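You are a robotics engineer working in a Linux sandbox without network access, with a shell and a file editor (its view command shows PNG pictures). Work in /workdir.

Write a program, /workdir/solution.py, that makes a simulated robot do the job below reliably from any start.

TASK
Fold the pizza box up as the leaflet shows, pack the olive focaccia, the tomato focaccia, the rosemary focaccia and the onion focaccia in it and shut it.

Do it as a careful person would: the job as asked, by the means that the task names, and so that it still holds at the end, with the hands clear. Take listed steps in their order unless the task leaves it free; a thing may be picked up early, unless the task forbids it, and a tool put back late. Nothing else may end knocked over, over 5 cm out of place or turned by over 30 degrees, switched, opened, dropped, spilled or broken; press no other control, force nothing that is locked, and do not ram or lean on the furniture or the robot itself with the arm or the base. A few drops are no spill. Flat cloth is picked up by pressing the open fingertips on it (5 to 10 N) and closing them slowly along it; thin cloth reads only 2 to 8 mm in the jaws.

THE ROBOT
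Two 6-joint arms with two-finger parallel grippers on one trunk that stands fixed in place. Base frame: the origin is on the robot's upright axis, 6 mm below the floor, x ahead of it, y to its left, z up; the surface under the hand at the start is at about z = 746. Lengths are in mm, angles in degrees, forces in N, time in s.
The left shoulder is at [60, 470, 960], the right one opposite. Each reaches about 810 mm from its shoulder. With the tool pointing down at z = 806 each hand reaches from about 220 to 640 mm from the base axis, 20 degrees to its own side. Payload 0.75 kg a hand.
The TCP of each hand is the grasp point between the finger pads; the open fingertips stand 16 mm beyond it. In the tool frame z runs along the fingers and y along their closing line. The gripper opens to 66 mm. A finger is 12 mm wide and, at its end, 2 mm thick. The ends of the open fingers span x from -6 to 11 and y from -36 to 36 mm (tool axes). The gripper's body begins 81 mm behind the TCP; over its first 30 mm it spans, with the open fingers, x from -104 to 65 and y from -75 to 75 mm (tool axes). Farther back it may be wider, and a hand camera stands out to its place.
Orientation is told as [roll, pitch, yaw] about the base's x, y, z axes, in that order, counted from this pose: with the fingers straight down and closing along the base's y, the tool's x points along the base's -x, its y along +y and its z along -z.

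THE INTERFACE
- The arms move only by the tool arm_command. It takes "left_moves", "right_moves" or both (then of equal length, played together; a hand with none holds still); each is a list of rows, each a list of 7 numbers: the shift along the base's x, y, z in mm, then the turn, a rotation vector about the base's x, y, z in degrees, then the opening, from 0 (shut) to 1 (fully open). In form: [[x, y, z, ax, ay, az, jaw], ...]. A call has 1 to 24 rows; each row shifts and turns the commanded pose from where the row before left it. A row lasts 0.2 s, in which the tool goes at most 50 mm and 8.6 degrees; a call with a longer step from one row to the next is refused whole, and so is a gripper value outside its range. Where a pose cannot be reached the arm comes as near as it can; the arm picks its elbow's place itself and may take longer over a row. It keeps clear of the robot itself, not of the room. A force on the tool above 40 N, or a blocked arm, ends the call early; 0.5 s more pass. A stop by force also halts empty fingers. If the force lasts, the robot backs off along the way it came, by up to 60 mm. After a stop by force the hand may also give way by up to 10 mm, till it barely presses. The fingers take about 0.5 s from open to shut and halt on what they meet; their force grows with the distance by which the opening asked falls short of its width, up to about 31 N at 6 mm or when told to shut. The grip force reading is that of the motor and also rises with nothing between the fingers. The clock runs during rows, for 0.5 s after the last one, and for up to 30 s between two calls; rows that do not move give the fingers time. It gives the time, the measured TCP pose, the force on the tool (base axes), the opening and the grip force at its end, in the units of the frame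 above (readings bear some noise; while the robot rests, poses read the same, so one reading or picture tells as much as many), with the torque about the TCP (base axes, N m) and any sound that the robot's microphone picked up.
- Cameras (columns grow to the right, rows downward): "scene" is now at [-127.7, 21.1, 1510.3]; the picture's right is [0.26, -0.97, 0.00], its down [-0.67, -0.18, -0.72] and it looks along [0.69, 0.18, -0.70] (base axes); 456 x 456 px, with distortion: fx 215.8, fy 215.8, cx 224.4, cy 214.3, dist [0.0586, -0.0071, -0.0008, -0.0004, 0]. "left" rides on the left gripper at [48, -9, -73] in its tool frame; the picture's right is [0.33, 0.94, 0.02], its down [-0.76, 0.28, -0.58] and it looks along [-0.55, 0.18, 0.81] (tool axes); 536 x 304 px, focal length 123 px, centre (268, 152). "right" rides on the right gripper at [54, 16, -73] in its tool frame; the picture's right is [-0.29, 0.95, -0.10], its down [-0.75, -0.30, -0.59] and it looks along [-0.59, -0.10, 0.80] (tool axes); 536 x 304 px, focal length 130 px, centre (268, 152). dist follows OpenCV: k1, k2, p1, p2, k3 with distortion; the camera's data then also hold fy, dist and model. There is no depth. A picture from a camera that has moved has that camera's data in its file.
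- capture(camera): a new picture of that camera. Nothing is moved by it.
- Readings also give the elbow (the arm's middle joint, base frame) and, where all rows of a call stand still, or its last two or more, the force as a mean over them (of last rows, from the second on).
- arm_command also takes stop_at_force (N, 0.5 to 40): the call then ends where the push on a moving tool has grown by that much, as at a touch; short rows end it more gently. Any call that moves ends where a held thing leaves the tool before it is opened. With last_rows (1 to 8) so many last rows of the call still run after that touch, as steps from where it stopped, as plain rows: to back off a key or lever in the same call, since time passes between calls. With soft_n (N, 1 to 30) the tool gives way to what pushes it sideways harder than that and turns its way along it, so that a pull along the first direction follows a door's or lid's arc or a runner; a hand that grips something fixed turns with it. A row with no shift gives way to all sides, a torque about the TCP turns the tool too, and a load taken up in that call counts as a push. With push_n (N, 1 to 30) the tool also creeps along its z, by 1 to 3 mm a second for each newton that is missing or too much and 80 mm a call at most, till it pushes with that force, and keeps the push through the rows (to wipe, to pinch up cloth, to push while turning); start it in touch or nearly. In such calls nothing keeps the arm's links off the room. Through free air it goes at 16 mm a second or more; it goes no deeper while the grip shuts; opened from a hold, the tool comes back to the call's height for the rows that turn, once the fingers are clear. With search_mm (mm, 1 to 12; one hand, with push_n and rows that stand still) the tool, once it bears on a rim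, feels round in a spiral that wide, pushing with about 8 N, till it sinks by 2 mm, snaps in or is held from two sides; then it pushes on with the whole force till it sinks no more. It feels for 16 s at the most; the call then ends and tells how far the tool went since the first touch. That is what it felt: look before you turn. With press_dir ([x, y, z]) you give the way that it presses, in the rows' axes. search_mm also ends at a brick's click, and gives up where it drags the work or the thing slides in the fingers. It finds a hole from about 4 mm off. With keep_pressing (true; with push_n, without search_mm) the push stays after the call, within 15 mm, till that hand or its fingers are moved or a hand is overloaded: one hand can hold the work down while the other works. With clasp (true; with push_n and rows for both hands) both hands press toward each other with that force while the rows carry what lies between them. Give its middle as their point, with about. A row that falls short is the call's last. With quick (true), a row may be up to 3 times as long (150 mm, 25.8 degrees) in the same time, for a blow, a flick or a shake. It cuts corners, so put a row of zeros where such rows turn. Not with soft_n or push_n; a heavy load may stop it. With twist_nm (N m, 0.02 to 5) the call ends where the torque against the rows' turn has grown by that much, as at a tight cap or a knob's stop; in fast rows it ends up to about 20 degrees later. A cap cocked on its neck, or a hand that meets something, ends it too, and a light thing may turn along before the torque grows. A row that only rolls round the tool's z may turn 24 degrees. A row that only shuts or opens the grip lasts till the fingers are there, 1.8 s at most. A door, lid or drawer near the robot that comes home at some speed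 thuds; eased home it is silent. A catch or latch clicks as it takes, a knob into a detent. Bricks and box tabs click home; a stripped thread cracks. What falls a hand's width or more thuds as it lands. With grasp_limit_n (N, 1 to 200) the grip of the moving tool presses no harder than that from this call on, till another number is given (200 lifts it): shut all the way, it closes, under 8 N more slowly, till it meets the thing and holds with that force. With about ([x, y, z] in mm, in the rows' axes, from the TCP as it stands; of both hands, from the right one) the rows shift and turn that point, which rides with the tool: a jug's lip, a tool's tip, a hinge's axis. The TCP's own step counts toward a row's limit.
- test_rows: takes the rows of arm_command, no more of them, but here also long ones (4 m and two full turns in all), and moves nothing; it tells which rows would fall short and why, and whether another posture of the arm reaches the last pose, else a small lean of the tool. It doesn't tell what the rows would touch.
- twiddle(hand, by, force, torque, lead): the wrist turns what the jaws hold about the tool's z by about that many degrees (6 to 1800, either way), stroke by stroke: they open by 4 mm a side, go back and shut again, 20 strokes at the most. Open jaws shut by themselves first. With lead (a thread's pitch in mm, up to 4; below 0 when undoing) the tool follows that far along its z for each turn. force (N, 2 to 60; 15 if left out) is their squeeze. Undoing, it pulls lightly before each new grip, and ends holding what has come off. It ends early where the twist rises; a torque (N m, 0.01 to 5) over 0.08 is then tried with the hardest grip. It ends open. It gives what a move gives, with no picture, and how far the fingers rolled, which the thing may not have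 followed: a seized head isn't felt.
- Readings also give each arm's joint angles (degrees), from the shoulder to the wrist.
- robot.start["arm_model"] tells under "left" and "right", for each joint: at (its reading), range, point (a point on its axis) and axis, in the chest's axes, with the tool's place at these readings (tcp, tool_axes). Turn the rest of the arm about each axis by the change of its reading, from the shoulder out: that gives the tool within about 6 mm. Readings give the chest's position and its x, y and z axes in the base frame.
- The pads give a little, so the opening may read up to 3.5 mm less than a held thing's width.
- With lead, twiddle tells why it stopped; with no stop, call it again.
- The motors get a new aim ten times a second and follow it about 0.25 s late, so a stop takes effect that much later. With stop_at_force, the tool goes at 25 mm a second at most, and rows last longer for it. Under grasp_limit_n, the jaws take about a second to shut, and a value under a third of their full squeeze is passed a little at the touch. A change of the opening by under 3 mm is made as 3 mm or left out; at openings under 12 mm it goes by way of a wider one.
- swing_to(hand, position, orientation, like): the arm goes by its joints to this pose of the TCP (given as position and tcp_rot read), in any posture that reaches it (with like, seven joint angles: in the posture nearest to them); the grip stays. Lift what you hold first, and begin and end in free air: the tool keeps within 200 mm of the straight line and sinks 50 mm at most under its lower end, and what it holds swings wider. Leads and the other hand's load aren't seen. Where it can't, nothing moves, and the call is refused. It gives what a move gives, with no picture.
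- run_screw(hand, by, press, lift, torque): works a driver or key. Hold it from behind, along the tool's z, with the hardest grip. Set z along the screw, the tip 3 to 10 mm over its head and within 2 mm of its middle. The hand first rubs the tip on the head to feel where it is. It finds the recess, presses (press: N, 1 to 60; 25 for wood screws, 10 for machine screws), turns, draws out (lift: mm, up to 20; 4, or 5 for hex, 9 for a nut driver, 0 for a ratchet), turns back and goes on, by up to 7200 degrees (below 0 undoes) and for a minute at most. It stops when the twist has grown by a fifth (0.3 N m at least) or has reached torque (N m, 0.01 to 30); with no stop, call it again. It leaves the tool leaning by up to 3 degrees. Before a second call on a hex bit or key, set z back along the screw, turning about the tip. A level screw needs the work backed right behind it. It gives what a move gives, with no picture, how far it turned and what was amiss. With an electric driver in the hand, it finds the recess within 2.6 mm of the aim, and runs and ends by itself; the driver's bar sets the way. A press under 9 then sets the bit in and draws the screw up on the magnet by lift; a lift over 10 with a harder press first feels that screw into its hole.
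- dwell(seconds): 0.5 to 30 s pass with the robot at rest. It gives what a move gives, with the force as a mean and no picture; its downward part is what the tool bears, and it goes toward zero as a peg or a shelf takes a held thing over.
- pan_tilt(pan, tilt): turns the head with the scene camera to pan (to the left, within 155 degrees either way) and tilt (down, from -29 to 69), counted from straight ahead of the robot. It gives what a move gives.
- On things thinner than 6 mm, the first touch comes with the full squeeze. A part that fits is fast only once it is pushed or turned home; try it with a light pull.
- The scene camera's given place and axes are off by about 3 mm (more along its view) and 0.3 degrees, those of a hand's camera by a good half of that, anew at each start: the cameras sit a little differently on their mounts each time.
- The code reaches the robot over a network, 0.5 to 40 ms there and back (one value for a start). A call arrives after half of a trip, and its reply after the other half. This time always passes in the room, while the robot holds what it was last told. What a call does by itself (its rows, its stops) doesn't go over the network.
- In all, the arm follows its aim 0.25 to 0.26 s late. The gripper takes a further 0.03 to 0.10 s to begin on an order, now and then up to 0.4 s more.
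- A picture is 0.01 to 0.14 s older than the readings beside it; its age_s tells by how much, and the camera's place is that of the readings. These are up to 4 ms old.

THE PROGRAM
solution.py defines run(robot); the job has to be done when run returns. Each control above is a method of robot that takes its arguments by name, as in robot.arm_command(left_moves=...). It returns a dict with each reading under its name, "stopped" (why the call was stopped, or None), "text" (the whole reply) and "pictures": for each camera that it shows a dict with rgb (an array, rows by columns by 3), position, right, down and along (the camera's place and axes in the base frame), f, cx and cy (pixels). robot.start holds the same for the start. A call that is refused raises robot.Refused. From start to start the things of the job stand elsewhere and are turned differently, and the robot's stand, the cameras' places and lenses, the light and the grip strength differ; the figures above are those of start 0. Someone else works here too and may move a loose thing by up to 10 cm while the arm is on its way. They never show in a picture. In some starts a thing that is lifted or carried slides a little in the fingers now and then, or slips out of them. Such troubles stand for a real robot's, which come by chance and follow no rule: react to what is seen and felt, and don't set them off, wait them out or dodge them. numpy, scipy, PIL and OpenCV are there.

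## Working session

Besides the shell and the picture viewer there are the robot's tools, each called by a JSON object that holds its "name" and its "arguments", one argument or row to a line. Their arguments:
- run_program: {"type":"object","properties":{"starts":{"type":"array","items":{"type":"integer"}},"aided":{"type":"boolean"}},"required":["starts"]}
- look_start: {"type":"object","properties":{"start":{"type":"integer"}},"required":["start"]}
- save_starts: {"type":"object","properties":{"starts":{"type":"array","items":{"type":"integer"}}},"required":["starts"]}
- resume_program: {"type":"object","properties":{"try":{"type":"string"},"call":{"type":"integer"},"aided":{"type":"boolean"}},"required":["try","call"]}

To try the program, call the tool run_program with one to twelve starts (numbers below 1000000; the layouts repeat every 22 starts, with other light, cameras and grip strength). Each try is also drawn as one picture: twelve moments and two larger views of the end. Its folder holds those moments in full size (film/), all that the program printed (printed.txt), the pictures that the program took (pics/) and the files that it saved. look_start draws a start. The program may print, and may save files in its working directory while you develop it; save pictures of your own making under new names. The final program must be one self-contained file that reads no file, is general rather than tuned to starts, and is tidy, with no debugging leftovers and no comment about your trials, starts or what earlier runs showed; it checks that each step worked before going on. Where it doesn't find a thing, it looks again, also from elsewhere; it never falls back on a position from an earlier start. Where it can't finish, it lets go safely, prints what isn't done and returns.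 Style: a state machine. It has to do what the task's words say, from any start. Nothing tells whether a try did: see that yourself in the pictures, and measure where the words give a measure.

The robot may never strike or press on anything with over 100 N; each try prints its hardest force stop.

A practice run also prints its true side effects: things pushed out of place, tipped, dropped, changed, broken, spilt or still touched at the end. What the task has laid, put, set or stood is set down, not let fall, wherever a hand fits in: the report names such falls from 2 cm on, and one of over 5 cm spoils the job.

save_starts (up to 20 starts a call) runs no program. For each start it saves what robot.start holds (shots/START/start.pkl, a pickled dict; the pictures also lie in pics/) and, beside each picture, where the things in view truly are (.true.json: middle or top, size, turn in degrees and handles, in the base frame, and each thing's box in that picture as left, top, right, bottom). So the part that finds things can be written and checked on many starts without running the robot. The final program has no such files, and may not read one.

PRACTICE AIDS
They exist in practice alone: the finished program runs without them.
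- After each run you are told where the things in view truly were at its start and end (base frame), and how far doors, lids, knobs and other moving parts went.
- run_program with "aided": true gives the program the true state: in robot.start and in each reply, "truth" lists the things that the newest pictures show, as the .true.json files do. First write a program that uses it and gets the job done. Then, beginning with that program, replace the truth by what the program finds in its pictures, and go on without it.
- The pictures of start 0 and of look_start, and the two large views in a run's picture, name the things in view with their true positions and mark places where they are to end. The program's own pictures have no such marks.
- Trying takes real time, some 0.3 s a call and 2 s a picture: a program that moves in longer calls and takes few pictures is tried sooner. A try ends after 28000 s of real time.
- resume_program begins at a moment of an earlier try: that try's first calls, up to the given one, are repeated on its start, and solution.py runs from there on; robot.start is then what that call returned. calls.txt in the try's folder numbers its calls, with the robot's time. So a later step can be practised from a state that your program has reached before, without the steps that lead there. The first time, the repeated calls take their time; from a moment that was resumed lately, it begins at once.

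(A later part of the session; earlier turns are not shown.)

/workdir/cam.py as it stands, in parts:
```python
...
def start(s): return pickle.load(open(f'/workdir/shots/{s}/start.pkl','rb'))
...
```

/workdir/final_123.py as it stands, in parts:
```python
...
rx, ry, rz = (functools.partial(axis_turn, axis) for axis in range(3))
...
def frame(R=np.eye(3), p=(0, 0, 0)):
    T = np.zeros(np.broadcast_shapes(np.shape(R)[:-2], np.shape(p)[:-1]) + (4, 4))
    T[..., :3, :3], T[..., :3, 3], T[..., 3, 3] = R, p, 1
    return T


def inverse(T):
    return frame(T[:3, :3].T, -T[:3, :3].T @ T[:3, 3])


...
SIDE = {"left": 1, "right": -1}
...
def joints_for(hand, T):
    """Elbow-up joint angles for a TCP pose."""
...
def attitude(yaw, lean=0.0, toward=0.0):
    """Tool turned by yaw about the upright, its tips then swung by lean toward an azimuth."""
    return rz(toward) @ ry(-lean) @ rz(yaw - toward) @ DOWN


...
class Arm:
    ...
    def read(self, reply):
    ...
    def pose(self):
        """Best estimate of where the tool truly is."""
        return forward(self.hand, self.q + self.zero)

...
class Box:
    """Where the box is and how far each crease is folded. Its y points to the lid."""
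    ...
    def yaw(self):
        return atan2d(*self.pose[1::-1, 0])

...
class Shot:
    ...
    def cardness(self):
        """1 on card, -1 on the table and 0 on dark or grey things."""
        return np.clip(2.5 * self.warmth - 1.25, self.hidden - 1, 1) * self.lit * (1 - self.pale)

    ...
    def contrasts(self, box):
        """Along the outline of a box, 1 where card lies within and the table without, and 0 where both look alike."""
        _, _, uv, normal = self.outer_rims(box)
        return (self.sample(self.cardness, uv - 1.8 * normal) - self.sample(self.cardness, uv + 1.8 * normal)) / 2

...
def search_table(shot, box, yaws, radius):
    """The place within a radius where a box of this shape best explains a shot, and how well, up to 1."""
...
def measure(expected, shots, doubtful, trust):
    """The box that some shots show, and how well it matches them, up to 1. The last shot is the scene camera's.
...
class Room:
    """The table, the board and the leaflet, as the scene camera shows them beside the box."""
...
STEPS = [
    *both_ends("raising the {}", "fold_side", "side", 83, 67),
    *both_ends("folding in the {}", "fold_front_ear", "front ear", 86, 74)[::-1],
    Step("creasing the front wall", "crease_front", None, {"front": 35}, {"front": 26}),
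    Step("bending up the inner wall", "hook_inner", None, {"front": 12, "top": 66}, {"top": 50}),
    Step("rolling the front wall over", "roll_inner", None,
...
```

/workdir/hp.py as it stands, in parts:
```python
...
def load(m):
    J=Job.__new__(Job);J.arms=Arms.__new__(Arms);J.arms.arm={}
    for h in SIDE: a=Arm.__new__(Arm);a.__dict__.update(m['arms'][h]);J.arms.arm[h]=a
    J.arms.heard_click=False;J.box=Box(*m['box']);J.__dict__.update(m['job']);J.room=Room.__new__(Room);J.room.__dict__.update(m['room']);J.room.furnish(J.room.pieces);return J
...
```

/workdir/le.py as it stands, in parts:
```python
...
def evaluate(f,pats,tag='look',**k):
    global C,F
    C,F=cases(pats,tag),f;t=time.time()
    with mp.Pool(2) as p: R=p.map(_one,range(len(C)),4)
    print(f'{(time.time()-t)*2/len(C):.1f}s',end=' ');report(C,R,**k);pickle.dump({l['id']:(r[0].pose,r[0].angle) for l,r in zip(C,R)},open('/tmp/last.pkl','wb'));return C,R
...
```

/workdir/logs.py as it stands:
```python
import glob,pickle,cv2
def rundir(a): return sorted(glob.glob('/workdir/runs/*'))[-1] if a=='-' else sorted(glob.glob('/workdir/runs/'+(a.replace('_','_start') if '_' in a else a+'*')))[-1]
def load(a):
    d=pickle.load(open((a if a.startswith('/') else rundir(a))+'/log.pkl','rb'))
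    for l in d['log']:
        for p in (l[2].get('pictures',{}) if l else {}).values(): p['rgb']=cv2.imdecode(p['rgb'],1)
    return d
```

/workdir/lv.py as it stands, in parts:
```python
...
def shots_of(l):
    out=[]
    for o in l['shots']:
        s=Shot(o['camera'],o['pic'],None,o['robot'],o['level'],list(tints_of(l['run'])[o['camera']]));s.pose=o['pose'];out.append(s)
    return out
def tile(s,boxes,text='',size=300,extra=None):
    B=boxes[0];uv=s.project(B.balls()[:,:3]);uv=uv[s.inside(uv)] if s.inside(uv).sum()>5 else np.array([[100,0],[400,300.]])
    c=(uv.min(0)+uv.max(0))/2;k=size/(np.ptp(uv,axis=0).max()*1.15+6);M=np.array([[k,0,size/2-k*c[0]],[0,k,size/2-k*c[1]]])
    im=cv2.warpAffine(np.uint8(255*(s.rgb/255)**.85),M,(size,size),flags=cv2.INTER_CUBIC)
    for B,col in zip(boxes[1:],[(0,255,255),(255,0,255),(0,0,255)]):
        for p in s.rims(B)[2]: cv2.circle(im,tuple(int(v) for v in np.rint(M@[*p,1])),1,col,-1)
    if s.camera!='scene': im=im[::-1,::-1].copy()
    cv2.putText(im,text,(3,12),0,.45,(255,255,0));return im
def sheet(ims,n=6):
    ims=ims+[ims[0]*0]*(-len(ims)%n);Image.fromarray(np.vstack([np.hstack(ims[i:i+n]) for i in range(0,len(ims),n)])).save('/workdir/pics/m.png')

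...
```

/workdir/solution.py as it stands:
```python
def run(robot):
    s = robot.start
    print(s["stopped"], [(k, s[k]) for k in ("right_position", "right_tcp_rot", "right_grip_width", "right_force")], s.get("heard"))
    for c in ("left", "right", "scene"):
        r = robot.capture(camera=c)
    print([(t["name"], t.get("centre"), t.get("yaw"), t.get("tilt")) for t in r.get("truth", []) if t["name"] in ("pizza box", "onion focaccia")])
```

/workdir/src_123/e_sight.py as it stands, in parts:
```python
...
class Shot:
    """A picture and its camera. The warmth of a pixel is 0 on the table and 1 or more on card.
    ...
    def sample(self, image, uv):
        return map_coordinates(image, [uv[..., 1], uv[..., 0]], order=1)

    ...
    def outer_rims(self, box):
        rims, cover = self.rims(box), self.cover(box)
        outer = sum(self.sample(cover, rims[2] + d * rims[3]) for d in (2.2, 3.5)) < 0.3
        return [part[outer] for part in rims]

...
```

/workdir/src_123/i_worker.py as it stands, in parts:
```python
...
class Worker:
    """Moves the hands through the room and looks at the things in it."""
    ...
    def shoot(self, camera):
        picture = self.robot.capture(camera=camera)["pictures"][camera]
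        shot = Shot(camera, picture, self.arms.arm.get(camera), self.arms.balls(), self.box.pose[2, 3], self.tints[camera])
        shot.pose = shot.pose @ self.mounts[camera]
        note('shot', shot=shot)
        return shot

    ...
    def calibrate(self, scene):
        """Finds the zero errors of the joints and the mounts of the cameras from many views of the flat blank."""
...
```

View /workdir/pics/m.png

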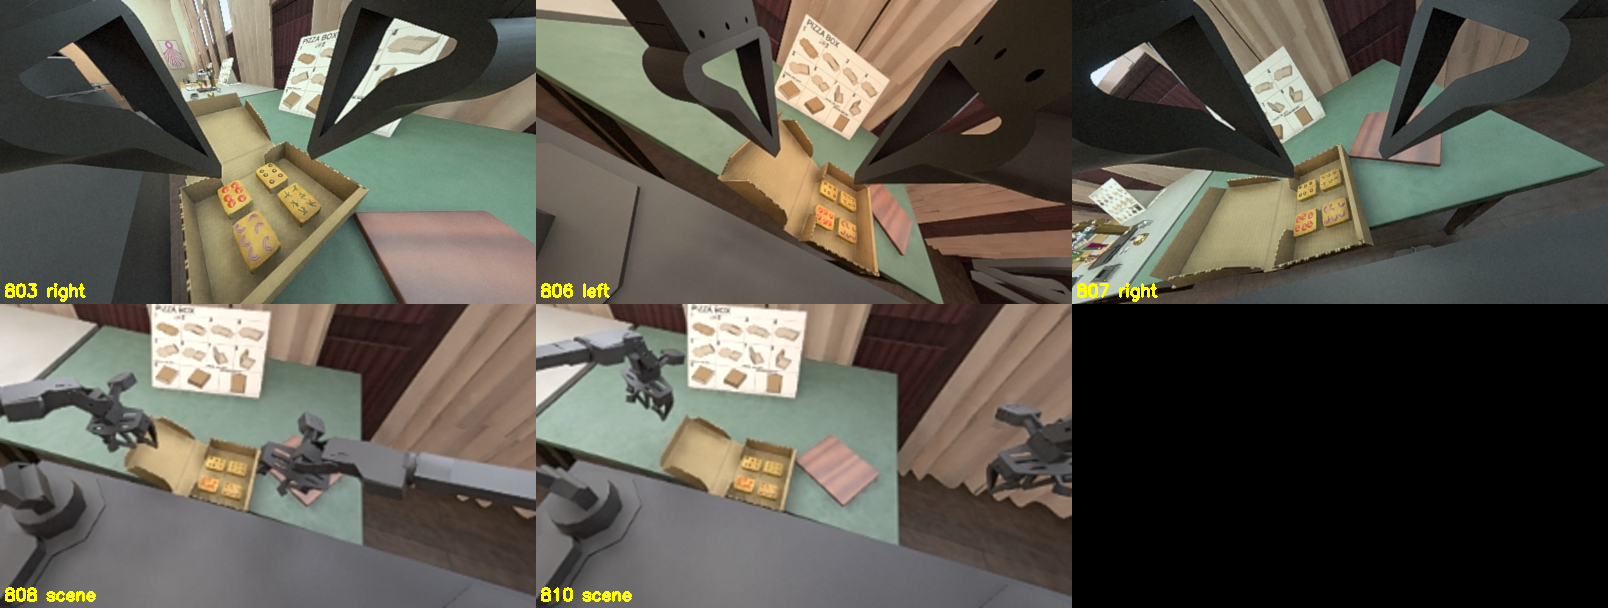

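```bash
cd /workdir && sed -n 21,142p src/e_sight.py; sed -n 172,210p src/e_sight.py; ./mkq.sh
```

```text
class Shot:
    """A picture and its camera. The warmth of a pixel is 0 on the table and 1 or more on card.

    The tints are those that the table had in this camera's pictures so far."""

    def __init__(self, camera, picture, arm, robot, table, tints):
        self.camera, self.robot, self.rgb = camera, robot, picture["rgb"].astype(np.float32)
        self.told = self.pose = frame(np.array([picture[k] for k in ("right", "down", "along")]).T, picture["position"])
        self.focal = np.array([picture["f"], picture.get("fy", picture["f"])])
        self.centre = np.array([picture["cx"], picture["cy"]])
        self.dist = picture.get("dist", np.zeros(5))
        if arm:
            self.q, self.mount = arm.q, inverse(arm.reading) @ self.told
            self.pose = arm.pose @ self.mount
        self.red, green, blue = cv2.split(cv2.GaussianBlur(self.rgb, (0, 0), 0.6) + 4)
        redness, blueness = np.log(self.red / green) + np.clip(self.red - 235, 0, 20) / 160, np.log(blue / green)
        uv = self.project(WORKTOP + table * EZ)
        uv = uv[self.inside(uv)] if self.inside(uv).sum() > 60 else self.centre * (1 + np.mgrid[-1:1:30j, -1:1:30j].reshape(2, -1).T)
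        self.lit = np.float32(np.maximum(self.red, green) > 0.34 * np.percentile(self.sample(green, uv), 80))
        reds, blues, lit = (self.sample(cv2.blur(image, (5, 5)), uv) for image in (redness, blueness, self.lit))
        cloth = np.argsort(reds - lit)[int(0.04 * lit.sum()):int(0.2 * lit.sum()) + 1]
        self.exposure = np.sqrt(np.median(self.sample(green, uv[cloth])))
        tints.append(np.median([reds[cloth], blues[cloth]], 1))
        tint = tints[-1] if np.abs(tints[-1] - np.median(tints, 0)).max() < 0.05 else np.median(tints, 0)
        redness, blueness = redness - tint[0], blueness - tint[1]
        self.warmth = (redness - 0.7 * np.maximum(blueness, 0)) / 0.22
        self.pale = np.clip(cv2.blur(blueness, (3, 3)) / 0.06 - 0.8, 0, 1)

    def project(self, points, pose=None):
        local = apply(inverse(self.pose if pose is None else pose), points)
        x, y = np.moveaxis(np.clip(local[..., :2] / np.maximum(local[..., 2:], 1.0), -30, 30), -1, 0)
        k1, k2, p1, p2, k3 = self.dist
        r2 = np.minimum(x * x + y * y, 3.5)
        radial = 1 + r2 * (k1 + r2 * (k2 + r2 * k3))
        return self.centre + self.focal * np.stack([x * radial + 2 * p1 * x * y + p2 * (r2 + 2 * x * x),
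                                                    y * radial + 2 * p2 * x * y + p1 * (r2 + 2 * y * y)], -1)

    def inside(self, uv, margin=2):
        return ((uv >= margin) & (uv < np.array(self.rgb.shape[1::-1]) - 1 - margin)).all(-1)

    def sample(self, image, uv):
        return map_coordinates(image, [uv[..., 1], uv[..., 0]], order=1)

    def hidden(self):
        """The pixels that the robot covers."""
        mask, balls = np.zeros(self.red.shape, np.float32), self.robot
        if self.camera == "scene":
            body = [(x, s * y, BODY_TOP) for x, s in ((BODY_FRONT, 1), (60, -1)) for y in range(-450, 451, 50)]
            cv2.fillPoly(mask, [np.int32(self.project(body))], 1.0)
        for *centre, radius in balls[(balls[:, :3] - self.pose[:3, 3]) @ self.pose[:3, 2] > balls[:, 3] + 3]:
            cv2.fillConvexPoly(mask, cv2.convexHull(np.int32(self.project(centre + radius * SPHERE))), 1.0)
        return mask

    def cardness(self):
        """1 on card, -1 on the table and 0 on dark or grey things."""
        return np.clip(2.5 * self.warmth - 1.25, self.hidden - 1, 1) * self.lit * (1 - self.pale)

    def from_above(self, image, height):
        """The image laid out on the level plane at a height, cell by cell of GRID."""
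        return self.sample(image, self.project(GRID + height * EZ))

    def cover(self, box):
        """The pixels that the box covers."""
        mask = np.zeros(self.red.shape, np.float32)
        for name, T in box.places().items():
            for face in (-CARD / 2, CARD / 2):
                cv2.fillPoly(mask, [np.int32(16 * self.project(apply(T, PANELS[name].outline + face * EZ)))], 1.0, shift=4)
        return mask

    def rims(self, box):
        """The points of the box's rims that are in sight: their panels, flat places, pixels and outward normals."""
        T, eye = np.array(list(box.places().values())), self.pose[:3, 3]
        uv, ahead, beyond, above = (self.project(carry(T, RIM_PANEL, RIM + step))
                                    for step in (0, np.cross(EZ, RIM_OUT), RIM_OUT, EZ))
        normal = unit((ahead - uv)[:, ::-1] * [1, -1])
        normal *= np.sign(((beyond - uv) * normal).sum(1, keepdims=True))
        flat = RIM + CARD / 2 * np.sign(((above - uv) * normal).sum(1, keepdims=True)) * EZ
        points = carry(T, RIM_PANEL, flat)
        uv = self.project(points)
        seen = self.inside(uv) & ((points - eye) @ self.pose[:3, 2] > 25) & (self.sample(self.hidden, uv) < 0.5)
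        for number, back in enumerate(map(inverse, T)):
            a, b = apply(back, eye), apply(back, points)
            crossing = a + (b - a) * a[2] / (a[2] - b[:, 2:] + 1e-9)
            seen &= ~((np.sign(a[2]) * b[:, 2] < -2) & (panel_at(crossing) == number))
        return RIM_PANEL[seen], flat[seen], uv[seen], normal[seen]

    def outer_rims(self, box):
        rims, cover = self.rims(box), self.cover(box)
        outer = sum(self.sample(cover, rims[2] + d * rims[3]) for d in (2.2, 3.5)) < 0.3
        return [part[outer] for part in rims]

    def contrasts(self, box):
        """Along the outline of a box, 1 where card lies within and the table without, and 0 where both look alike."""
        _, _, uv, normal = self.outer_rims(box)
        return (self.sample(self.cardness, uv - 1.8 * normal) - self.sample(self.cardness, uv + 1.8 * normal)) / 2

    def evidence(self, box):
        """How strongly the picture speaks for a box: by edges under its rims, and by card under its panels."""
        panel, flat, uv, normal = self.rims(box)
        across = np.log(self.sample(self.red, uv[:, None] + np.arange(-3, 4)[:, None] * normal[:, None]) + 8)
        slope = np.abs(across[:, 2:] - across[:, :-2])
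        edge = (slope[:, 1:4].mean(1) + slope[:, 2] - slope[:, 0] - slope[:, 4]) / (slope.max(1) + 0.08)
        edge = edge * (self.sample(self.cardness, uv - 1.5 * normal) >= 0) - 0.15
        off_crease = ((flat - CREASES[panel]) * OUTS[panel]).sum(1) > 1
        pixel_size = apart(box.pose, self.pose) / self.focal[0]
        return edge[off_crease].sum() + 0.025 * pixel_size * (self.cover(box) * self.cardness).sum()

    def outline(self, box, window):
        """Finds the edges between card and table within a window of pixels round the box's expected outline."""
        panel, flat, uv, normal = self.outer_rims(box)
        steps = np.arange(-window - 2.5, window + 2.6, 0.25)
        red, warmth, lit = (self.sample(image, uv[:, None] + steps[:, None] * normal[:, None])
                            for image in (self.red, self.warmth, self.lit))
        change = np.clip(warmth[:, :-20] - warmth[:, 20:] - 0.3, 0, 0.3) * (warmth[:, 20:] < 0.55) * (lit[:, :-20] * lit[:, 20:] > 0.9)
        strength = change * (np.abs(red[:, 8:-12] - red[:, 12:-8]) + 12 * (warmth[:, 8:-12] - warmth[:, 12:-8]))
        found = strength.max(1, initial=0) > 1.5
        target = uv + steps[10:-10][strength.argmax(1)][:, None] * normal
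        return panel[found], flat[found], target[found], normal[found]


def search_table(shot, box, yaws, radius):
    """The place within a radius where a box of this shape best explains a shot, and how well, up to 1."""
    level = box.pose[2, 3]
    cardness, half, found = shot.from_above(shot.cardness, level), 100, []
    padded, near = np.pad(cardness, half), np.linalg.norm((GRID - box.pose[:3, 3])[..., :2], axis=-1) < radius
    for yaw in yaws:
        i, j = cell_of(box.pose[:3, 3])
        shadow = shot.from_above(shot.cover(Box(frame(rz(yaw), GRID[i, j] + level * EZ), box.angle)), level)
        shadow = np.pad(shadow, half)[i:i + 2 * half + 1, j:j + 2 * half + 1]
        ring = cv2.dilate(shadow, np.ones((11, 11))) - shadow
        score = near * cv2.matchTemplate(padded, shadow / shadow.sum() - ring / ring.sum(), cv2.TM_CCORR) / 2
        found.append((score.max(), frame(rz(yaw), GRID.reshape(-1, 3)[score.argmax()] + level * EZ)))
    score, pose = max(found, key=lambda f: f[0])
    return Box(pose, box.angle), score


def fit_outline(box, shots, windows, loose):
    """Fits the place of a box and the angles of its loose panels to its outline in the shots."""
    eyes = [shot.pose for shot in shots]

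    def model(x):
        moved = Box(box.pose @ frame(rz(x[2]), [*x[:2], 0]), box.angle)
        return (moved.folded({name: box.angle[name] + change for name, change in zip(loose, x[3:])}),
                [eye @ nudged(error) for eye, error in zip(eyes, x[3 + len(loose):].reshape(-1, 6))])

    doubts = [np.repeat([2.5, 0.03] if shot.camera == "scene" else [1.2, 0.3], 3) for shot in shots]
    spread = np.concatenate([[12, 12, 5], [1.5 if name == "lid" else 3 for name in loose], *doubts])
    return model(adjust(model, spread, shots, windows)[0])[0]


def likeliest(box, shots, options, expected, trust):
    """The box folded by the one of several sets of angles that the shots and what is expected speak for."""
    def odds(angles):
        surprise = sum(min(trust, ((angle - expected.angle[name]) / 4) ** 2) for name, angle in angles.items())
        return sum(shot.evidence(box.folded(angles)) for shot in shots) - surprise

    return box.folded(max(options, key=odds))
```

{"name": "run_program", "arguments": {
  "starts": [154,157],
  "aided": true
}}

```text
start 154: the simulator could not run this start; take another

start 157: the simulator could not run this start; take another
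```

```bash
cd /workdir; df -h /workdir /tmp | cat; du -sh runs; ls -la runs | tail -4; ls -la runs/125* 2>/dev/null | head; python3 -c "import solution; print('imports ok')"; free -g | head -2
```

```text
Filesystem      Size  Used Avail Use% Mounted on
/dev/vda        252G  9.9G   72G  13% /
/dev/vda        252G  9.9G   72G  13% /
7.2G	runs
drwxr-xr-x   4 agent agent  4096 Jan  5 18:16 123_start169
drwxr-xr-x   4 agent agent  4096 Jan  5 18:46 124_start157
drwxr-xr-x   4 agent agent  4096 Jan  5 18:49 125_start154
drwxr-xr-x   4 agent agent  4096 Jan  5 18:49 125_start157
runs/125_start154:
total 184
drwxr-xr-x   4 agent agent   4096 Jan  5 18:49 .
drwxr-xr-x 231 agent agent  12288 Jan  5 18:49 ..
drwxr-xr-x   2 agent agent  36864 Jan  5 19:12 .link
drwxr-xr-x   2 agent agent  12288 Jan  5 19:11 pics
-rw-r--r--   1 agent agent    221 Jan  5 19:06 printed.txt
-rw-r--r--   1 agent agent 112705 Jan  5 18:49 solution.py

runs/125_start157:
imports ok
               total        used        free      shared  buff/cache   available
Mem:               3           0           3           0           0           3
```

```bash
cd /workdir && cat runs/125_start154/printed.txt runs/125_start157/printed.txt; ls runs/125_start154/pics | tail -3; cat runs/123_start154/pics/806_left.json; echo; grep -h " look m" runs/10[14]*/detail.txt runs/09*/detail.txt | awk '{print substr($3,2)}' | sort -n | awk '{a[NR]=$1} END {print NR, a[1],a[2],a[3],a[4],a[5],a[int(NR*.02)],a[int(NR*.05)],a[int(NR*.1)],a[int(NR*.5)]}'; head -30 le.py; cat mklook.py | head -30
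```

```text
#49 CAL off[7 -3 2] L[1 0 -0 -0 -3 0] R[1 1 -1 -4 1 0] 0.49
#542 TROUBLE the far wing did not fold flat [362 139]y-1 back=41 fw=76 lid=-0
Starting over with folding in the far wing because the far wing did not fold flat.
#47 CAL off[-2 1 2] L[1 0 -0 -2 1 -2] R[1 0 0 -3 -2 -5] 0.51
#591 TROUBLE the far wing did not fold flat [328 39]y-4 back=41 fw=79 lid=-0
Starting over with folding in the far wing because the far wing did not fold flat.
749_right.png
752_right.json
752_right.png
{"position": [151.2, 316.4, 1031.4], "right": [-0.3012, 0.8585, -0.415], "down": [0.6746, 0.4994, 0.5436], "along": [0.674, -0.1162, -0.7296], "f": 119.2, "cx": 268.0, "cy": 152.0, "age_s": 0.056}
459 0.39 0.40 0.41 0.41 0.41 0.47 0.51 0.55 0.66
from lv import *
import time,multiprocessing as mp
short=lambda k:''.join(w[0] for w in k.split()) if ' ' in k else k
def cases(pats,tag='look'):
    L=[l for l in looks(*pats)];out=[]
    for i,l in enumerate(L):
        if l['tag']!=tag: continue
        prev=[p for p in L[:i] if p['run']==l['run'] and p['tag']=='look']
        l['changed']=[k for k in STEPS[l['step']].result if prev and (l['expect'][1][k]!=prev[-1]['true'][1][k] or abs(l['expect'][1][k]-l['true'][1][k])>8)]
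        if l['changed']: l['changed']=list(STEPS[l['step']].result)
        l['id']=f"{l['run']}#{l['n'][0]}s{l['step']}";out.append(l)
    return out
def perr(B,T):
    E=inverse(T)@B.pose;return np.array([*E[:2,3],atan2d(E[1,0],E[0,0])])
def report(C,R,lim=(3.5,1.5,7)):
    P=np.array([perr(r[0],l['true'][0]) for l,r in zip(C,R)]);print(len(C),'pose',np.percentile(np.abs(P),[50,90,100],axis=0).T.round(1).tolist(),'fit',np.percentile([r[1] for r in R],[0,5,50]).round(2).tolist())
    A=collections.defaultdict(list);bad=[]
    for l,r,p in zip(C,R,P):
        t=''
        for k in PANELS:
            e=r[0].angle[k]-l['true'][1][k]
            if k in l['changed']: A[short(k)].append(e)
            if abs(e)>lim[2] and (k in l['changed'] or l['step']<14) and l['true'][1][k]>-5: t+=f" {short(k)}{'*'*(k in l['changed'])}={r[0].angle[k]:.0f}/{l['true'][1][k]:.0f}"
        if np.hypot(*p[:2])>lim[0] or abs(p[2])>lim[1]: t+=f' P{p.round().astype(int).tolist()}f{r[1]:.2f}'.replace(', ',',')
        if t: bad.append(l['id'][1:]+t)
    print(' '.join(f'{k}:{np.median(v):.0f}±{np.percentile(np.abs(v),80):.0f}' for k,v in A.items()));print(len(bad),'; '.join(bad[:28]))
def _one(i): return F(C[i])
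def evaluate(f,pats,tag='look',**k):
    global C,F
    C,F=cases(pats,tag),f;t=time.time()
"""collects the looks of runs from a number on"""
import logs,glob,pickle,numpy as np,sys,os
os.makedirs('/workdir/looks',exist_ok=True)
for d in sorted(glob.glob('/workdir/runs/*')):
    b=os.path.basename(d).replace('start','')
    if int(b[:3])<81 or not os.path.exists(d+'/log.pkl') or os.path.exists(f'/workdir/looks/{b}.pkl'): continue
    L=logs.load(d);out=[]
    for l in L['looks']:
        if l['true']: out.append(dict(l,run=b,shots=[dict(L['shots'][n],camera=L['log'][n-1][1]['camera'],pic=L['log'][n-1][2]['pictures'][L['log'][n-1][1]['camera']]) for n in l['n']]))
    pickle.dump(out,open(f'/workdir/looks/{b}.pkl','wb'));print(b,len(out),end='; ')
```

{"name": "save_starts", "arguments": {
  "starts": [154,157]
}}

```text
shots/154: start.pkl, pics/000_scene.true.json, pics/000_right.true.json, pics/000_left.true.json
shots/157: start.pkl, pics/000_scene.true.json, pics/000_right.true.json, pics/000_left.true.json
```

```bash
cd /workdir && cat lv.py; sed -n 30,40p le.py; sed -n 1,97p src/f_room.py; sed -n '/^def piece_grip/,/^def closing/p' src/g_strokes.py | head -30
```

```text
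import glob,pickle,sys
exec(''.join(open(f).read() for f in sorted(glob.glob('/workdir/src/[a-h]_*.py'))))
from PIL import Image
np.set_printoptions(precision=1,suppress=True,linewidth=220)
def looks(*pats): return [l for p in pats for f in sorted(glob.glob(f'/workdir/looks/{p}*.pkl')) for l in pickle.load(open(f,'rb'))]
@functools.cache
def tints_of(run):
    T=collections.defaultdict(list)
    for l in looks(run)[:12]:
        for o in l['shots']: Shot(o['camera'],o['pic'],None,o['robot'],o['level'],T[o['camera']])
    return T
def shots_of(l):
    out=[]
    for o in l['shots']:
        s=Shot(o['camera'],o['pic'],None,o['robot'],o['level'],list(tints_of(l['run'])[o['camera']]));s.pose=o['pose'];out.append(s)
    return out
def tile(s,boxes,text='',size=300,extra=None):
    B=boxes[0];uv=s.project(B.balls()[:,:3]);uv=uv[s.inside(uv)] if s.inside(uv).sum()>5 else np.array([[100,0],[400,300.]])
    c=(uv.min(0)+uv.max(0))/2;k=size/(np.ptp(uv,axis=0).max()*1.15+6);M=np.array([[k,0,size/2-k*c[0]],[0,k,size/2-k*c[1]]])
    im=cv2.warpAffine(np.uint8(255*(s.rgb/255)**.85),M,(size,size),flags=cv2.INTER_CUBIC)
    for B,col in zip(boxes[1:],[(0,255,255),(255,0,255),(0,0,255)]):
        for p in s.rims(B)[2]: cv2.circle(im,tuple(int(v) for v in np.rint(M@[*p,1])),1,col,-1)
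    if s.camera!='scene': im=im[::-1,::-1].copy()
    cv2.putText(im,text,(3,12),0,.45,(255,255,0));return im
def sheet(ims,n=6):
    ims=ims+[ims[0]*0]*(-len(ims)%n);Image.fromarray(np.vstack([np.hstack(ims[i:i+n]) for i in range(0,len(ims),n)])).save('/workdir/pics/m.png')

_CR=np.array([p.crease for p in PANELS.values()]);_OUT=np.array([p.out for p in PANELS.values()])
def PANEL_AT_CREASE(panel,flat): return ((flat-_CR[panel])*_OUT[panel]).sum(1)>1
    C,F=cases(pats,tag),f;t=time.time()
    with mp.Pool(2) as p: R=p.map(_one,range(len(C)),4)
    print(f'{(time.time()-t)*2/len(C):.1f}s',end=' ');report(C,R,**k);pickle.dump({l['id']:(r[0].pose,r[0].angle) for l,r in zip(C,R)},open('/tmp/last.pkl','wb'));return C,R
def show(ids):
    last=pickle.load(open('/tmp/last.pkl','rb'));ims=[]
    for i in ids.split():
        l=[l for t in('look','glance') for l in cases(['0'+i.split('#')[0]],t) if l['id'][1:].startswith(i+'s')][0];T=Box(*l['true'])
        ims+=[tile(s,[T,Box(*last[l['id']])],l['id'],260) for s in (shots_of(l)*2)[:3]]
    sheet(ims)


# ---------------------------------------------------------------- the focaccias and the room

PIECE = np.array([57.0, 43.5, 21.0])
BOARD = 12.0
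HUES = {"olive": (-0.04, 0.12, 0.25), "tomato": (-0.85, 0.14, 0.26), "rosemary": (0.13, 0.13, 0.1), "onion": (-0.2, 0, 0.19)}
CORNERS = np.array([(1, 1, 0), (-1, 1, 0), (-1, -1, 0), (1, -1, 0)])
TOPPINGS = np.array(list(itertools.product((-17.5, 0, 17.5), (-10.5, 10.5), [0])))
SQUARE = np.linspace(CORNERS, np.roll(CORNERS, 1, 0), 9, axis=1)[:, 1:-1]
BRINKS = np.array([SQUARE * (PIECE / 2 - 3), SQUARE * (PIECE / 2 + 3)])
SIDE_BRINKS = np.array([SQUARE * [17, 4.5, 0], SQUARE * [32, 13.5, 0]])
GRAIN = 1.5
Piece = collections.namedtuple("Piece", "pose hue")


def patch(size, step):
    """Points that cover a level rectangle about the origin."""
    x, y = (np.linspace(-s / 2, s / 2, int(s / step) + 1) for s in size)
    return np.stack(np.meshgrid(x, y, [0.0], indexing="ij"), -1)[:, :, 0]


def disc(size):
    return cv2.getStructuringElement(cv2.MORPH_ELLIPSE, (size, size))


def at(image, poses, marks):
    """Values of an image that covers a square about the origin, at some marks taken along with each of many poses."""
    cells = apply(poses, marks.reshape(-1, 3))[..., :2] / GRAIN + (len(image) - 1) / 2
    return map_coordinates(image, np.moveaxis(cells, -1, 0), order=1).reshape(-1, *marks.shape[:-1])


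def find_pieces(shot, centre, span):
    """Poses of the golden oblongs with six toppings that a shot shows in a level square about a centre, the plainest first."""
    points = patch((span, span), GRAIN)
    uv = shot.project(points + centre + PIECE[2] / 2 * EZ)
    golden = cv2.GaussianBlur(shot.sample(np.sqrt(shot.rgb) @ [0.62, 0.38, -0.78], uv) / shot.exposure, (0, 0), 0.7)
    bare = cv2.morphologyEx(golden, cv2.MORPH_CLOSE, disc(9))
    dough = cv2.GaussianBlur(shot.sample(np.log(shot.rgb + 15) @ [0, 1, -0.4], uv), (0, 0), 0.7)
    spotty = cv2.blur(cv2.morphologyEx(dough, cv2.MORPH_BLACKHAT, disc(7)), (7, 7))
    in_view = np.float32(shot.inside(uv))

    def likeness(poses):
        rim, around = np.moveaxis(at(golden, poses, BRINKS).mean(-1), 1, 0)
        core = at(bare, poses, 1.2 * TOPPINGS).min(1, keepdims=True)
        outline = ((excess(core - around) + 0.004) * (excess(rim - around) + 0.004)).prod(1) ** 0.25
        toppings = np.sort(excess(at(spotty, poses, TOPPINGS)))[:, :2].prod(1)
        return (outline * toppings) ** 0.25 * at(in_view, poses, BRINKS[0]).min((1, 2))

    def fit(poses):
        edges = at(bare, poses, BRINKS[0]) - at(golden, poses, BRINKS[1])
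        return edges.mean((1, 2)) * excess(at(spotty, poses, TOPPINGS)).mean(1) ** 0.7

    busy = cv2.blur(spotty, (19, 19))[::2, ::2]
    poses = frame(rz(np.arange(-90, 90, 7.5))[:, None], points[::2, ::2][busy >= min(0.012, busy.max())]).reshape(-1, 4, 4)
    shifts = np.array([frame(rz(yaw), shift) for yaw in np.arange(-12, 13, 1.5) for shift in patch((8, 8), 1).reshape(-1, 3)])
    scores, found = likeness(poses), []
    while scores.max() > 0.035:
        near = poses[scores.argmax()] @ shifts
        fits = [fit(near @ np.diag([size, size, 1, 1])) for size in (0.84, 0.92, 1, 1.08)]
        found.append(near[np.max(fits, 0).argmax()])
        scores[np.linalg.norm(poses[:, :3, 3] - found[-1][:3, 3], axis=1) < 43] = 0
    return [frame(p=centre) @ pose for pose in found]


def find_upright(shot, centre, span):
    """The foot of a focaccia that stands on edge in a level square, known by the pale side that it turns up, or None."""
    points = patch((span, span), GRAIN)
    uv = shot.project(points + centre + PIECE[:2].mean() * EZ)
    light = cv2.GaussianBlur(shot.sample(np.log(shot.rgb[..., 1] + 15), uv), (0, 0), 0.7)
    seen, in_view = light[::2, ::2], np.float32(shot.inside(uv))
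    poses = frame(rz(np.arange(-90, 90, 5))[:, None], points[::2, ::2][seen >= np.percentile(seen, 75)]).reshape(-1, 4, 4)
    rim, around = np.moveaxis(at(light, poses, SIDE_BRINKS), 1, 0)
    steps = np.sort(rim.reshape(len(poses), -1))[:, 2:3] - around.mean(-1)
    scores = np.sort(steps)[:, :3].mean(1) * at(in_view, poses, SIDE_BRINKS[1]).min((1, 2))
    note('upright', score=int(100 * scores.max()))
    return frame(p=centre) @ poses[scores.argmax()] if scores.max() > 0.4 else None


def is_topped(shot, face):
    """Whether the middle of a focaccia's face, given as a pose with z pointing out of it, has dark spots."""
    uv = shot.project(apply(face, patch((34, 28), GRAIN) + PIECE[2] / 2 * EZ))
    dough = cv2.GaussianBlur(shot.sample(np.log(shot.rgb + 15) @ [0.4, 0.6, -0.2], uv), (0, 0), 0.7)
    return np.percentile(cv2.morphologyEx(dough, cv2.MORPH_BLACKHAT, disc(9))[2:-2, 2:-2], 80) > 0.032


def topping_hue(shot, pose):
    """How much more red than green the toppings of a focaccia take from its dough, how much blue, and how dark they are."""
    channels, hues = cv2.split(np.log(shot.rgb + 15)), []
    for topping in TOPPINGS:
        uv = shot.project(apply(pose, 0.8 * topping + patch((16, 16), GRAIN) + PIECE[2] / 2 * EZ))
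        colours = [cv2.GaussianBlur(shot.sample(channel, uv), (0, 0), 2).ravel() for channel in channels]
        red, green, blue = np.cov(colours) @ [1, 1, 0]
        hues.append([*np.array([red - green, blue / 4]) / (red + green + 1e-9), 2 * colours[1].std()])
    return np.median(hues, 0)


def piece_grip(piece, pitch, roll=0.0):
    """The fingers are on the long sides of a focaccia, their tips swung by pitch toward its x and by roll toward its y."""
    depth = PIECE[2] / 2 - 3.5 - 5 * abs(sind(pitch)) - 25 * abs(sind(roll))
    return piece @ tip_at([-pitch / 4, 0, -depth], rx(roll) @ ry(-pitch) @ DOWN)


def slot_pose(box, slot):
    return box.pose @ frame(rz(90), [*slot, (CARD + PIECE[2]) / 2])


def slot_pitches(slot):
    """How far the fingers can lean in a slot without touching the front wall."""
    return (0, 5, 10, 15) + (21, 27) * (slot[1] > 0)


def viewing_pose(target, R, distance):
    """The hand's camera sees the target from a distance, clear of the fingers."""
    return tip_at(target, R, CAMERA + [-0.17 * distance, 0, distance])
```

```bash
cd /workdir && cp final_123.py solution.py && cat > replay.py <<'E'
"""rebuilds shots of a final-build run from its pictures"""
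from lv import *
import json,os
exec(open('/workdir/src/i_worker.py').read())
def note(*a,**k): pass
class Replay:
    def __init__(s,run):
        s.d=f"/workdir/runs/{run.replace('_','_start')}/pics";s.start=pickle.load(open(f"/workdir/shots/{run.split('_')[1]}/start.pkl",'rb'))
        s.names={int(f.split('_')[0]):f.split('_')[1][:-4] for f in os.listdir(s.d) if f.endswith('png') and f[:3]!='000'};s.ns=sorted(s.names)
        s.W=W=Worker(s);s.mount={}
        for h in SIDE: s.mount[h]=inverse(W.arms[h].reading)@s.told(s.start['pictures'][h])
        first=[n for n in s.ns if s.names[n]=='scene'][0];s.queue=[n for n in s.ns if n>=first][:19]
        for h in SIDE: s.put(h,frame(attitude(-25*SIDE[h]),[310,400*SIDE[h],965]))
        W.travel=W.park=lambda *a,**k:0;W.varied_views=lambda h:[0]*9
        scene=W.shoot('scene');W.box,_=search_table(scene,W.box,range(-180,180,4),400);W.calibrate(scene);W.room=Room(scene,W.box)
    def told(s,p): return frame(np.array([p[k] for k in('right','down','along')]).T,p['position'])
    def put(s,h,T): a=s.W.arms[h];a.reading=T;a.q=joints_for(h,T)
    def pic(s,n):
        f=f'{s.d}/{n:03d}_{s.names[n]}';p=json.load(open(f+'.json'));p['rgb']=np.array(Image.open(f+'.png').convert('RGB'));return p
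    def capture(s,camera):
        n=s.queue.pop(0);assert s.names[n]==camera,(n,camera);p=s.pic(n)
        if camera!='scene': s.put(camera,s.told(p)@inverse(s.mount[camera]))
        return {'pictures':{camera:p}}
    def shots(s,*ns):
        for n in ns:
            if s.names[n]!='scene': s.put(s.names[n],s.told(s.pic(n))@inverse(s.mount[s.names[n]]))
        s.queue=list(ns);return [s.W.shoot(s.names[n]) for n in ns]
def shape(k): return {n:a for d in STEPS[:k] for n,a in d.result.items()}
E
cat > t.py <<'E'
from replay import *
R=Replay('123_154');W=R.W;print(W.box.pose[:3,3],W.arms['left'].zero,W.arms['right'].zero)
B=Box(frame(rz(0),[313,109,W.box.pose[2,3]]),dict(shape(13),back=26));ims=[]
for ns in ((806,807,808),(813,814,815),(824,825,826)):
    sh=R.shots(*ns);b,m=measure(B,sh,{},12);print(ns,b.pose[:2,3],round(b.yaw(),1),round(m,2),[(len(s.contrasts(b)),round(s.contrasts(b).mean(),2)) for s in sh])
    if not ims:
        ims=[tile(s,[b,b],size=380) for s in sh]
        for s in sh: s.rgb=np.repeat(127*(s.cardness[...,None]+1),3,2);ims.append(tile(s,[b,b],size=380))
sheet(ims,3)
E
python3 t.py
```

```text
[393.2 261.8 749. ] [ 0.6 -0.1  0.1 -0.2 -2.8  0.3] [ 0.8  0.5 -1.2 -3.6  0.5  0.2]
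(806, 807, 808) [302.4 109.6] -1.3 0.32 [(289, np.float32(0.19)), (295, np.float32(0.22)), (182, np.float32(0.68))]
(813, 814, 815) [302.3 109.5] -1.4 0.3 [(289, np.float32(0.18)), (299, np.float32(0.19)), (185, np.float32(0.66))]
(824, 825, 826) [305.4 109.7] -0.9 0.38 [(294, np.float32(0.24)), (289, np.float32(0.33)), (175, np.float32(0.69))]
```

View /workdir/pics/m.png

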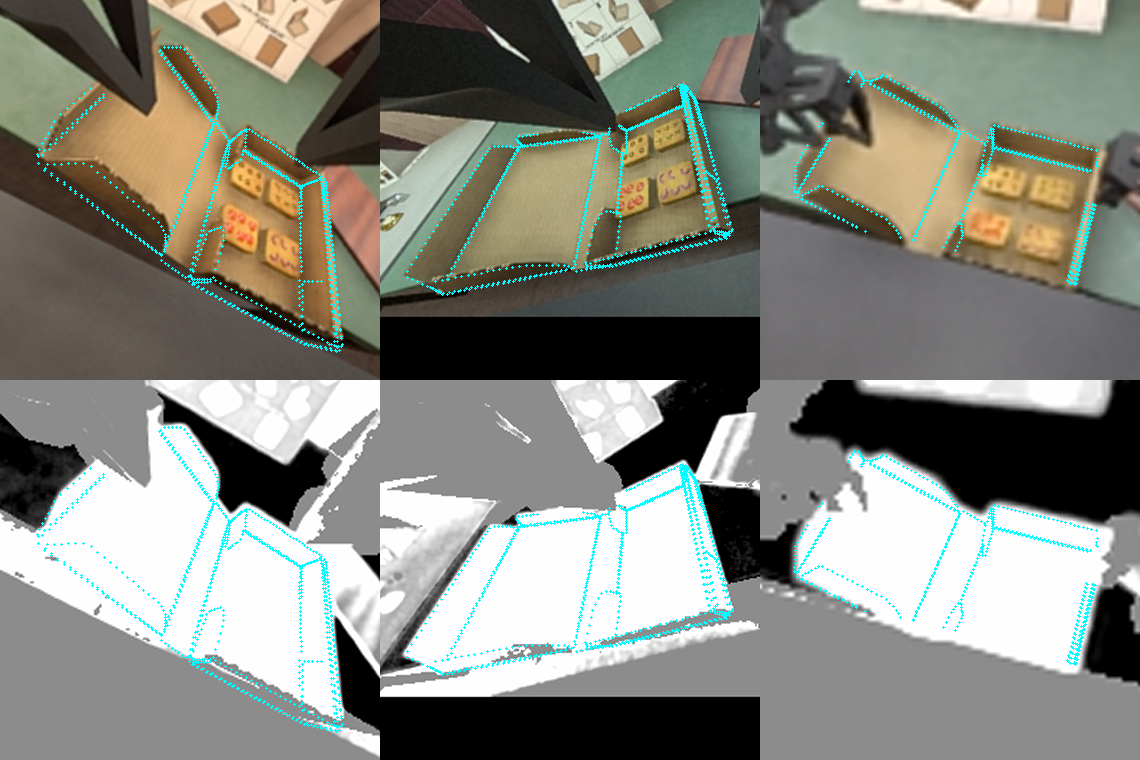

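```bash
cd /workdir && python3 mklook.py; echo; ls looks | wc -l; cat > t2.py <<'E'
import le,sys,lv
from le import *
V=sys.argv[1]
def outline(self, box, window):
    panel, flat, uv, normal = self.outer_rims(box)
    steps = np.arange(-window - 2.5, window + 2.6, 0.25)
    red, warmth, lit, pale = (self.sample(image, uv[:, None] + steps[:, None] * normal[:, None]) for image in (self.red, self.warmth, self.lit, self.pale))
    change = np.clip(warmth[:, :-20] - warmth[:, 20:] - 0.3, 0, 0.3) * (warmth[:, 20:] < 0.55) * (lit[:, :-20] * lit[:, 20:] > 0.9)*(pale[:,20:]<.9)
    strength = change * (np.abs(red[:, 8:-12] - red[:, 12:-8]) + 12 * (warmth[:, 8:-12] - warmth[:, 12:-8]))
    found = strength.max(1, initial=0) > 1.5
    target = uv + steps[10:-10][strength.argmax(1)][:, None] * normal
    return panel[found], flat[found], target[found], normal[found]
if 'p' in V: Shot.outline=outline
import replay
R=replay.Replay('123_154');W=R.W
B=Box(frame(rz(0),[311,109,W.box.pose[2,3]]),dict(replay.shape(13),back=26))
for ns in ((806,807,808),(813,814,815),(824,825,826)):
    sh=R.shots(*ns);b,m=measure(B,sh,{},12);print(ns,b.pose[:2,3],round(b.yaw(),1),round(b.angle['back']),round(m,2),[round(float(s.contrasts(b).mean()),2) for s in sh])
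if 'e' in V: evaluate(lambda l:measure(Box(*l['expect']),shots_of(l),l['doubtful'],l['trust']),['10[14]','09'],lim=(5,2,30))
E
python3 t2.py p; (time python3 t2.py e) 2>&1 | tail -7 | cut -c1-900
```

```text
085_30 34; 085_33 35; 085_34 35; 085_66 57; 087_66 1; 088_49 1; 089_49 1; 090_32 46; 090_35 48; 090_40 36; 090_41 32; 090_45 47; 090_71 47; 091_32 5; 100_111 0; 100_114 0; 100_220 0; 100_222 0; 100_223 0; 100_225 0; 100_226 0; 100_227 0; 100_228 0; 100_229 0; 100_230 0; 101_110 35; 101_111 42; 101_113 50; 101_114 41; 101_118 35; 101_227 43; 104_110 51; 104_113 42; 104_121 32; 104_122 35; 104_123 49; 104_124 37; 104_125 51; 104_126 34; 106_135 0; 106_221 0; 106_224 0; 106_231 0; 106_232 0; 106_233 0; 107_135 0; 107_224 0; 107_231 0; 107_233 0; 107_234 0; 108_231 0; 109_233 3; 110_231 0; 111_231 0; 112_233 3; 113_224 3; 114_231 0; 117_144 13; 117_145 10; 117_147 10; 118_147 0; 119_147 0; 120_147 0; 121_147 0; 122_147 0; 
84
(806, 807, 808) [306.7 108.8] -1.1 26 0.36 [0.26, 0.26, 0.69]
(813, 814, 815) [306.8 108.9] -1.1 26 0.32 [0.25, 0.17, 0.67]
(824, 825, 826) [307.5 109.1] -1.0 26 0.4 [0.29, 0.33, 0.69]
Still running in the background as job /tmp/bash_jobs.1000/25aa177a4e01 (pid 19331).
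```

```bash
cd /workdir && cat /tmp/bash_jobs.1000/25aa177a4e01/stdout | tail -30; cat t2.py; wc -l src/*.py
```

```text
085_30 34; 085_33 35; 085_34 35; 085_66 57; 087_66 1; 088_49 1; 089_49 1; 090_32 46; 090_35 48; 090_40 36; 090_41 32; 090_45 47; 090_71 47; 091_32 5; 100_111 0; 100_114 0; 100_220 0; 100_222 0; 100_223 0; 100_225 0; 100_226 0; 100_227 0; 100_228 0; 100_229 0; 100_230 0; 101_110 35; 101_111 42; 101_113 50; 101_114 41; 101_118 35; 101_227 43; 104_110 51; 104_113 42; 104_121 32; 104_122 35; 104_123 49; 104_124 37; 104_125 51; 104_126 34; 106_135 0; 106_221 0; 106_224 0; 106_231 0; 106_232 0; 106_233 0; 107_135 0; 107_224 0; 107_231 0; 107_233 0; 107_234 0; 108_231 0; 109_233 3; 110_231 0; 111_231 0; 112_233 3; 113_224 3; 114_231 0; 117_144 13; 117_145 10; 117_147 10; 118_147 0; 119_147 0; 120_147 0; 121_147 0; 122_147 0; 
84
(806, 807, 808) [306.7 108.8] -1.1 26 0.36 [0.26, 0.26, 0.69]
(813, 814, 815) [306.8 108.9] -1.1 26 0.32 [0.25, 0.17, 0.67]
(824, 825, 826) [307.5 109.1] -1.0 26 0.4 [0.29, 0.33, 0.69]
2.9s 459 pose [[0.9, 2.4, 5.9], [0.8, 1.9, 6.2], [0.2, 0.5, 1.2]] fit [0.38, 0.51, 0.66]
fs:0±2 ns:-3±4 nfe:1±8 ffe:0±3 front:1±1 top:0±2 inner:-1±2 fbe:1±1 nbe:-1±2 back:-0±1 fw:-2±4 nw:-1±2 flap:-0±1 lid:-0±1
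12 01_110#361s6 ns*=52/86; 01_110#411s6 top*=3/81 ns*=12/89; 01_110#474s6 top*=3/92 ns*=3/90; 01_110#493s6 top*=3/92 ns*=6/90; 01_110#551s6 top*=3/93 ns*=9/90; 01_113#220s2 P[-6,-1,0]f0.66; 01_114#212s2 P[-5,1,0]f0.71; 01_227#189s2 P[-5,-1,0]f0.76; 04_126#502s13 P[0,5,0]f0.54; 90_32#285s2 P[-5,0,0]f0.61; 90_45#538s10 P[1,6,1]f0.46; 90_45#739s14 P[2,5,1]f0.55

real	11m16.827s
user	21m51.550s
sys	0m3.640s
import le,sys,lv
from le import *
V=sys.argv[1]
def outline(self, box, window):
    panel, flat, uv, normal = self.outer_rims(box)
    steps = np.arange(-window - 2.5, window + 2.6, 0.25)
    red, warmth, lit, pale = (self.sample(image, uv[:, None] + steps[:, None] * normal[:, None]) for image in (self.red, self.warmth, self.lit, self.pale))
    change = np.clip(warmth[:, :-20] - warmth[:, 20:] - 0.3, 0, 0.3) * (warmth[:, 20:] < 0.55) * (lit[:, :-20] * lit[:, 20:] > 0.9)*(pale[:,20:]<.9)
    strength = change * (np.abs(red[:, 8:-12] - red[:, 12:-8]) + 12 * (warmth[:, 8:-12] - warmth[:, 12:-8]))
    found = strength.max(1, initial=0) > 1.5
    target = uv + steps[10:-10][strength.argmax(1)][:, None] * normal
    return panel[found], flat[found], target[found], normal[found]
if 'p' in V: Shot.outline=outline
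import replay
R=replay.Replay('123_154');W=R.W
B=Box(frame(rz(0),[311,109,W.box.pose[2,3]]),dict(replay.shape(13),back=26))
for ns in ((806,807,808),(813,814,815),(824,825,826)):
    sh=R.shots(*ns);b,m=measure(B,sh,{},12);print(ns,b.pose[:2,3],round(b.yaw(),1),round(b.angle['back']),round(m,2),[round(float(s.contrasts(b).mean()),2) for s in sh])
if 'e' in V: evaluate(lambda l:measure(Box(*l['expect']),shots_of(l),l['doubtful'],l['trust']),['10[14]','09'],lim=(5,2,30))
   105 src/a_head.py
   108 src/b_kin.py
   219 src/c_arms.py
   123 src/d_box.py
   233 src/e_sight.py
   151 src/f_room.py
   166 src/g_strokes.py
   124 src/h_plan.py
   207 src/i_worker.py
   562 src/j_skills.py
    82 src/m_job.py
   110 src/x_dev.py
  2190 total
```

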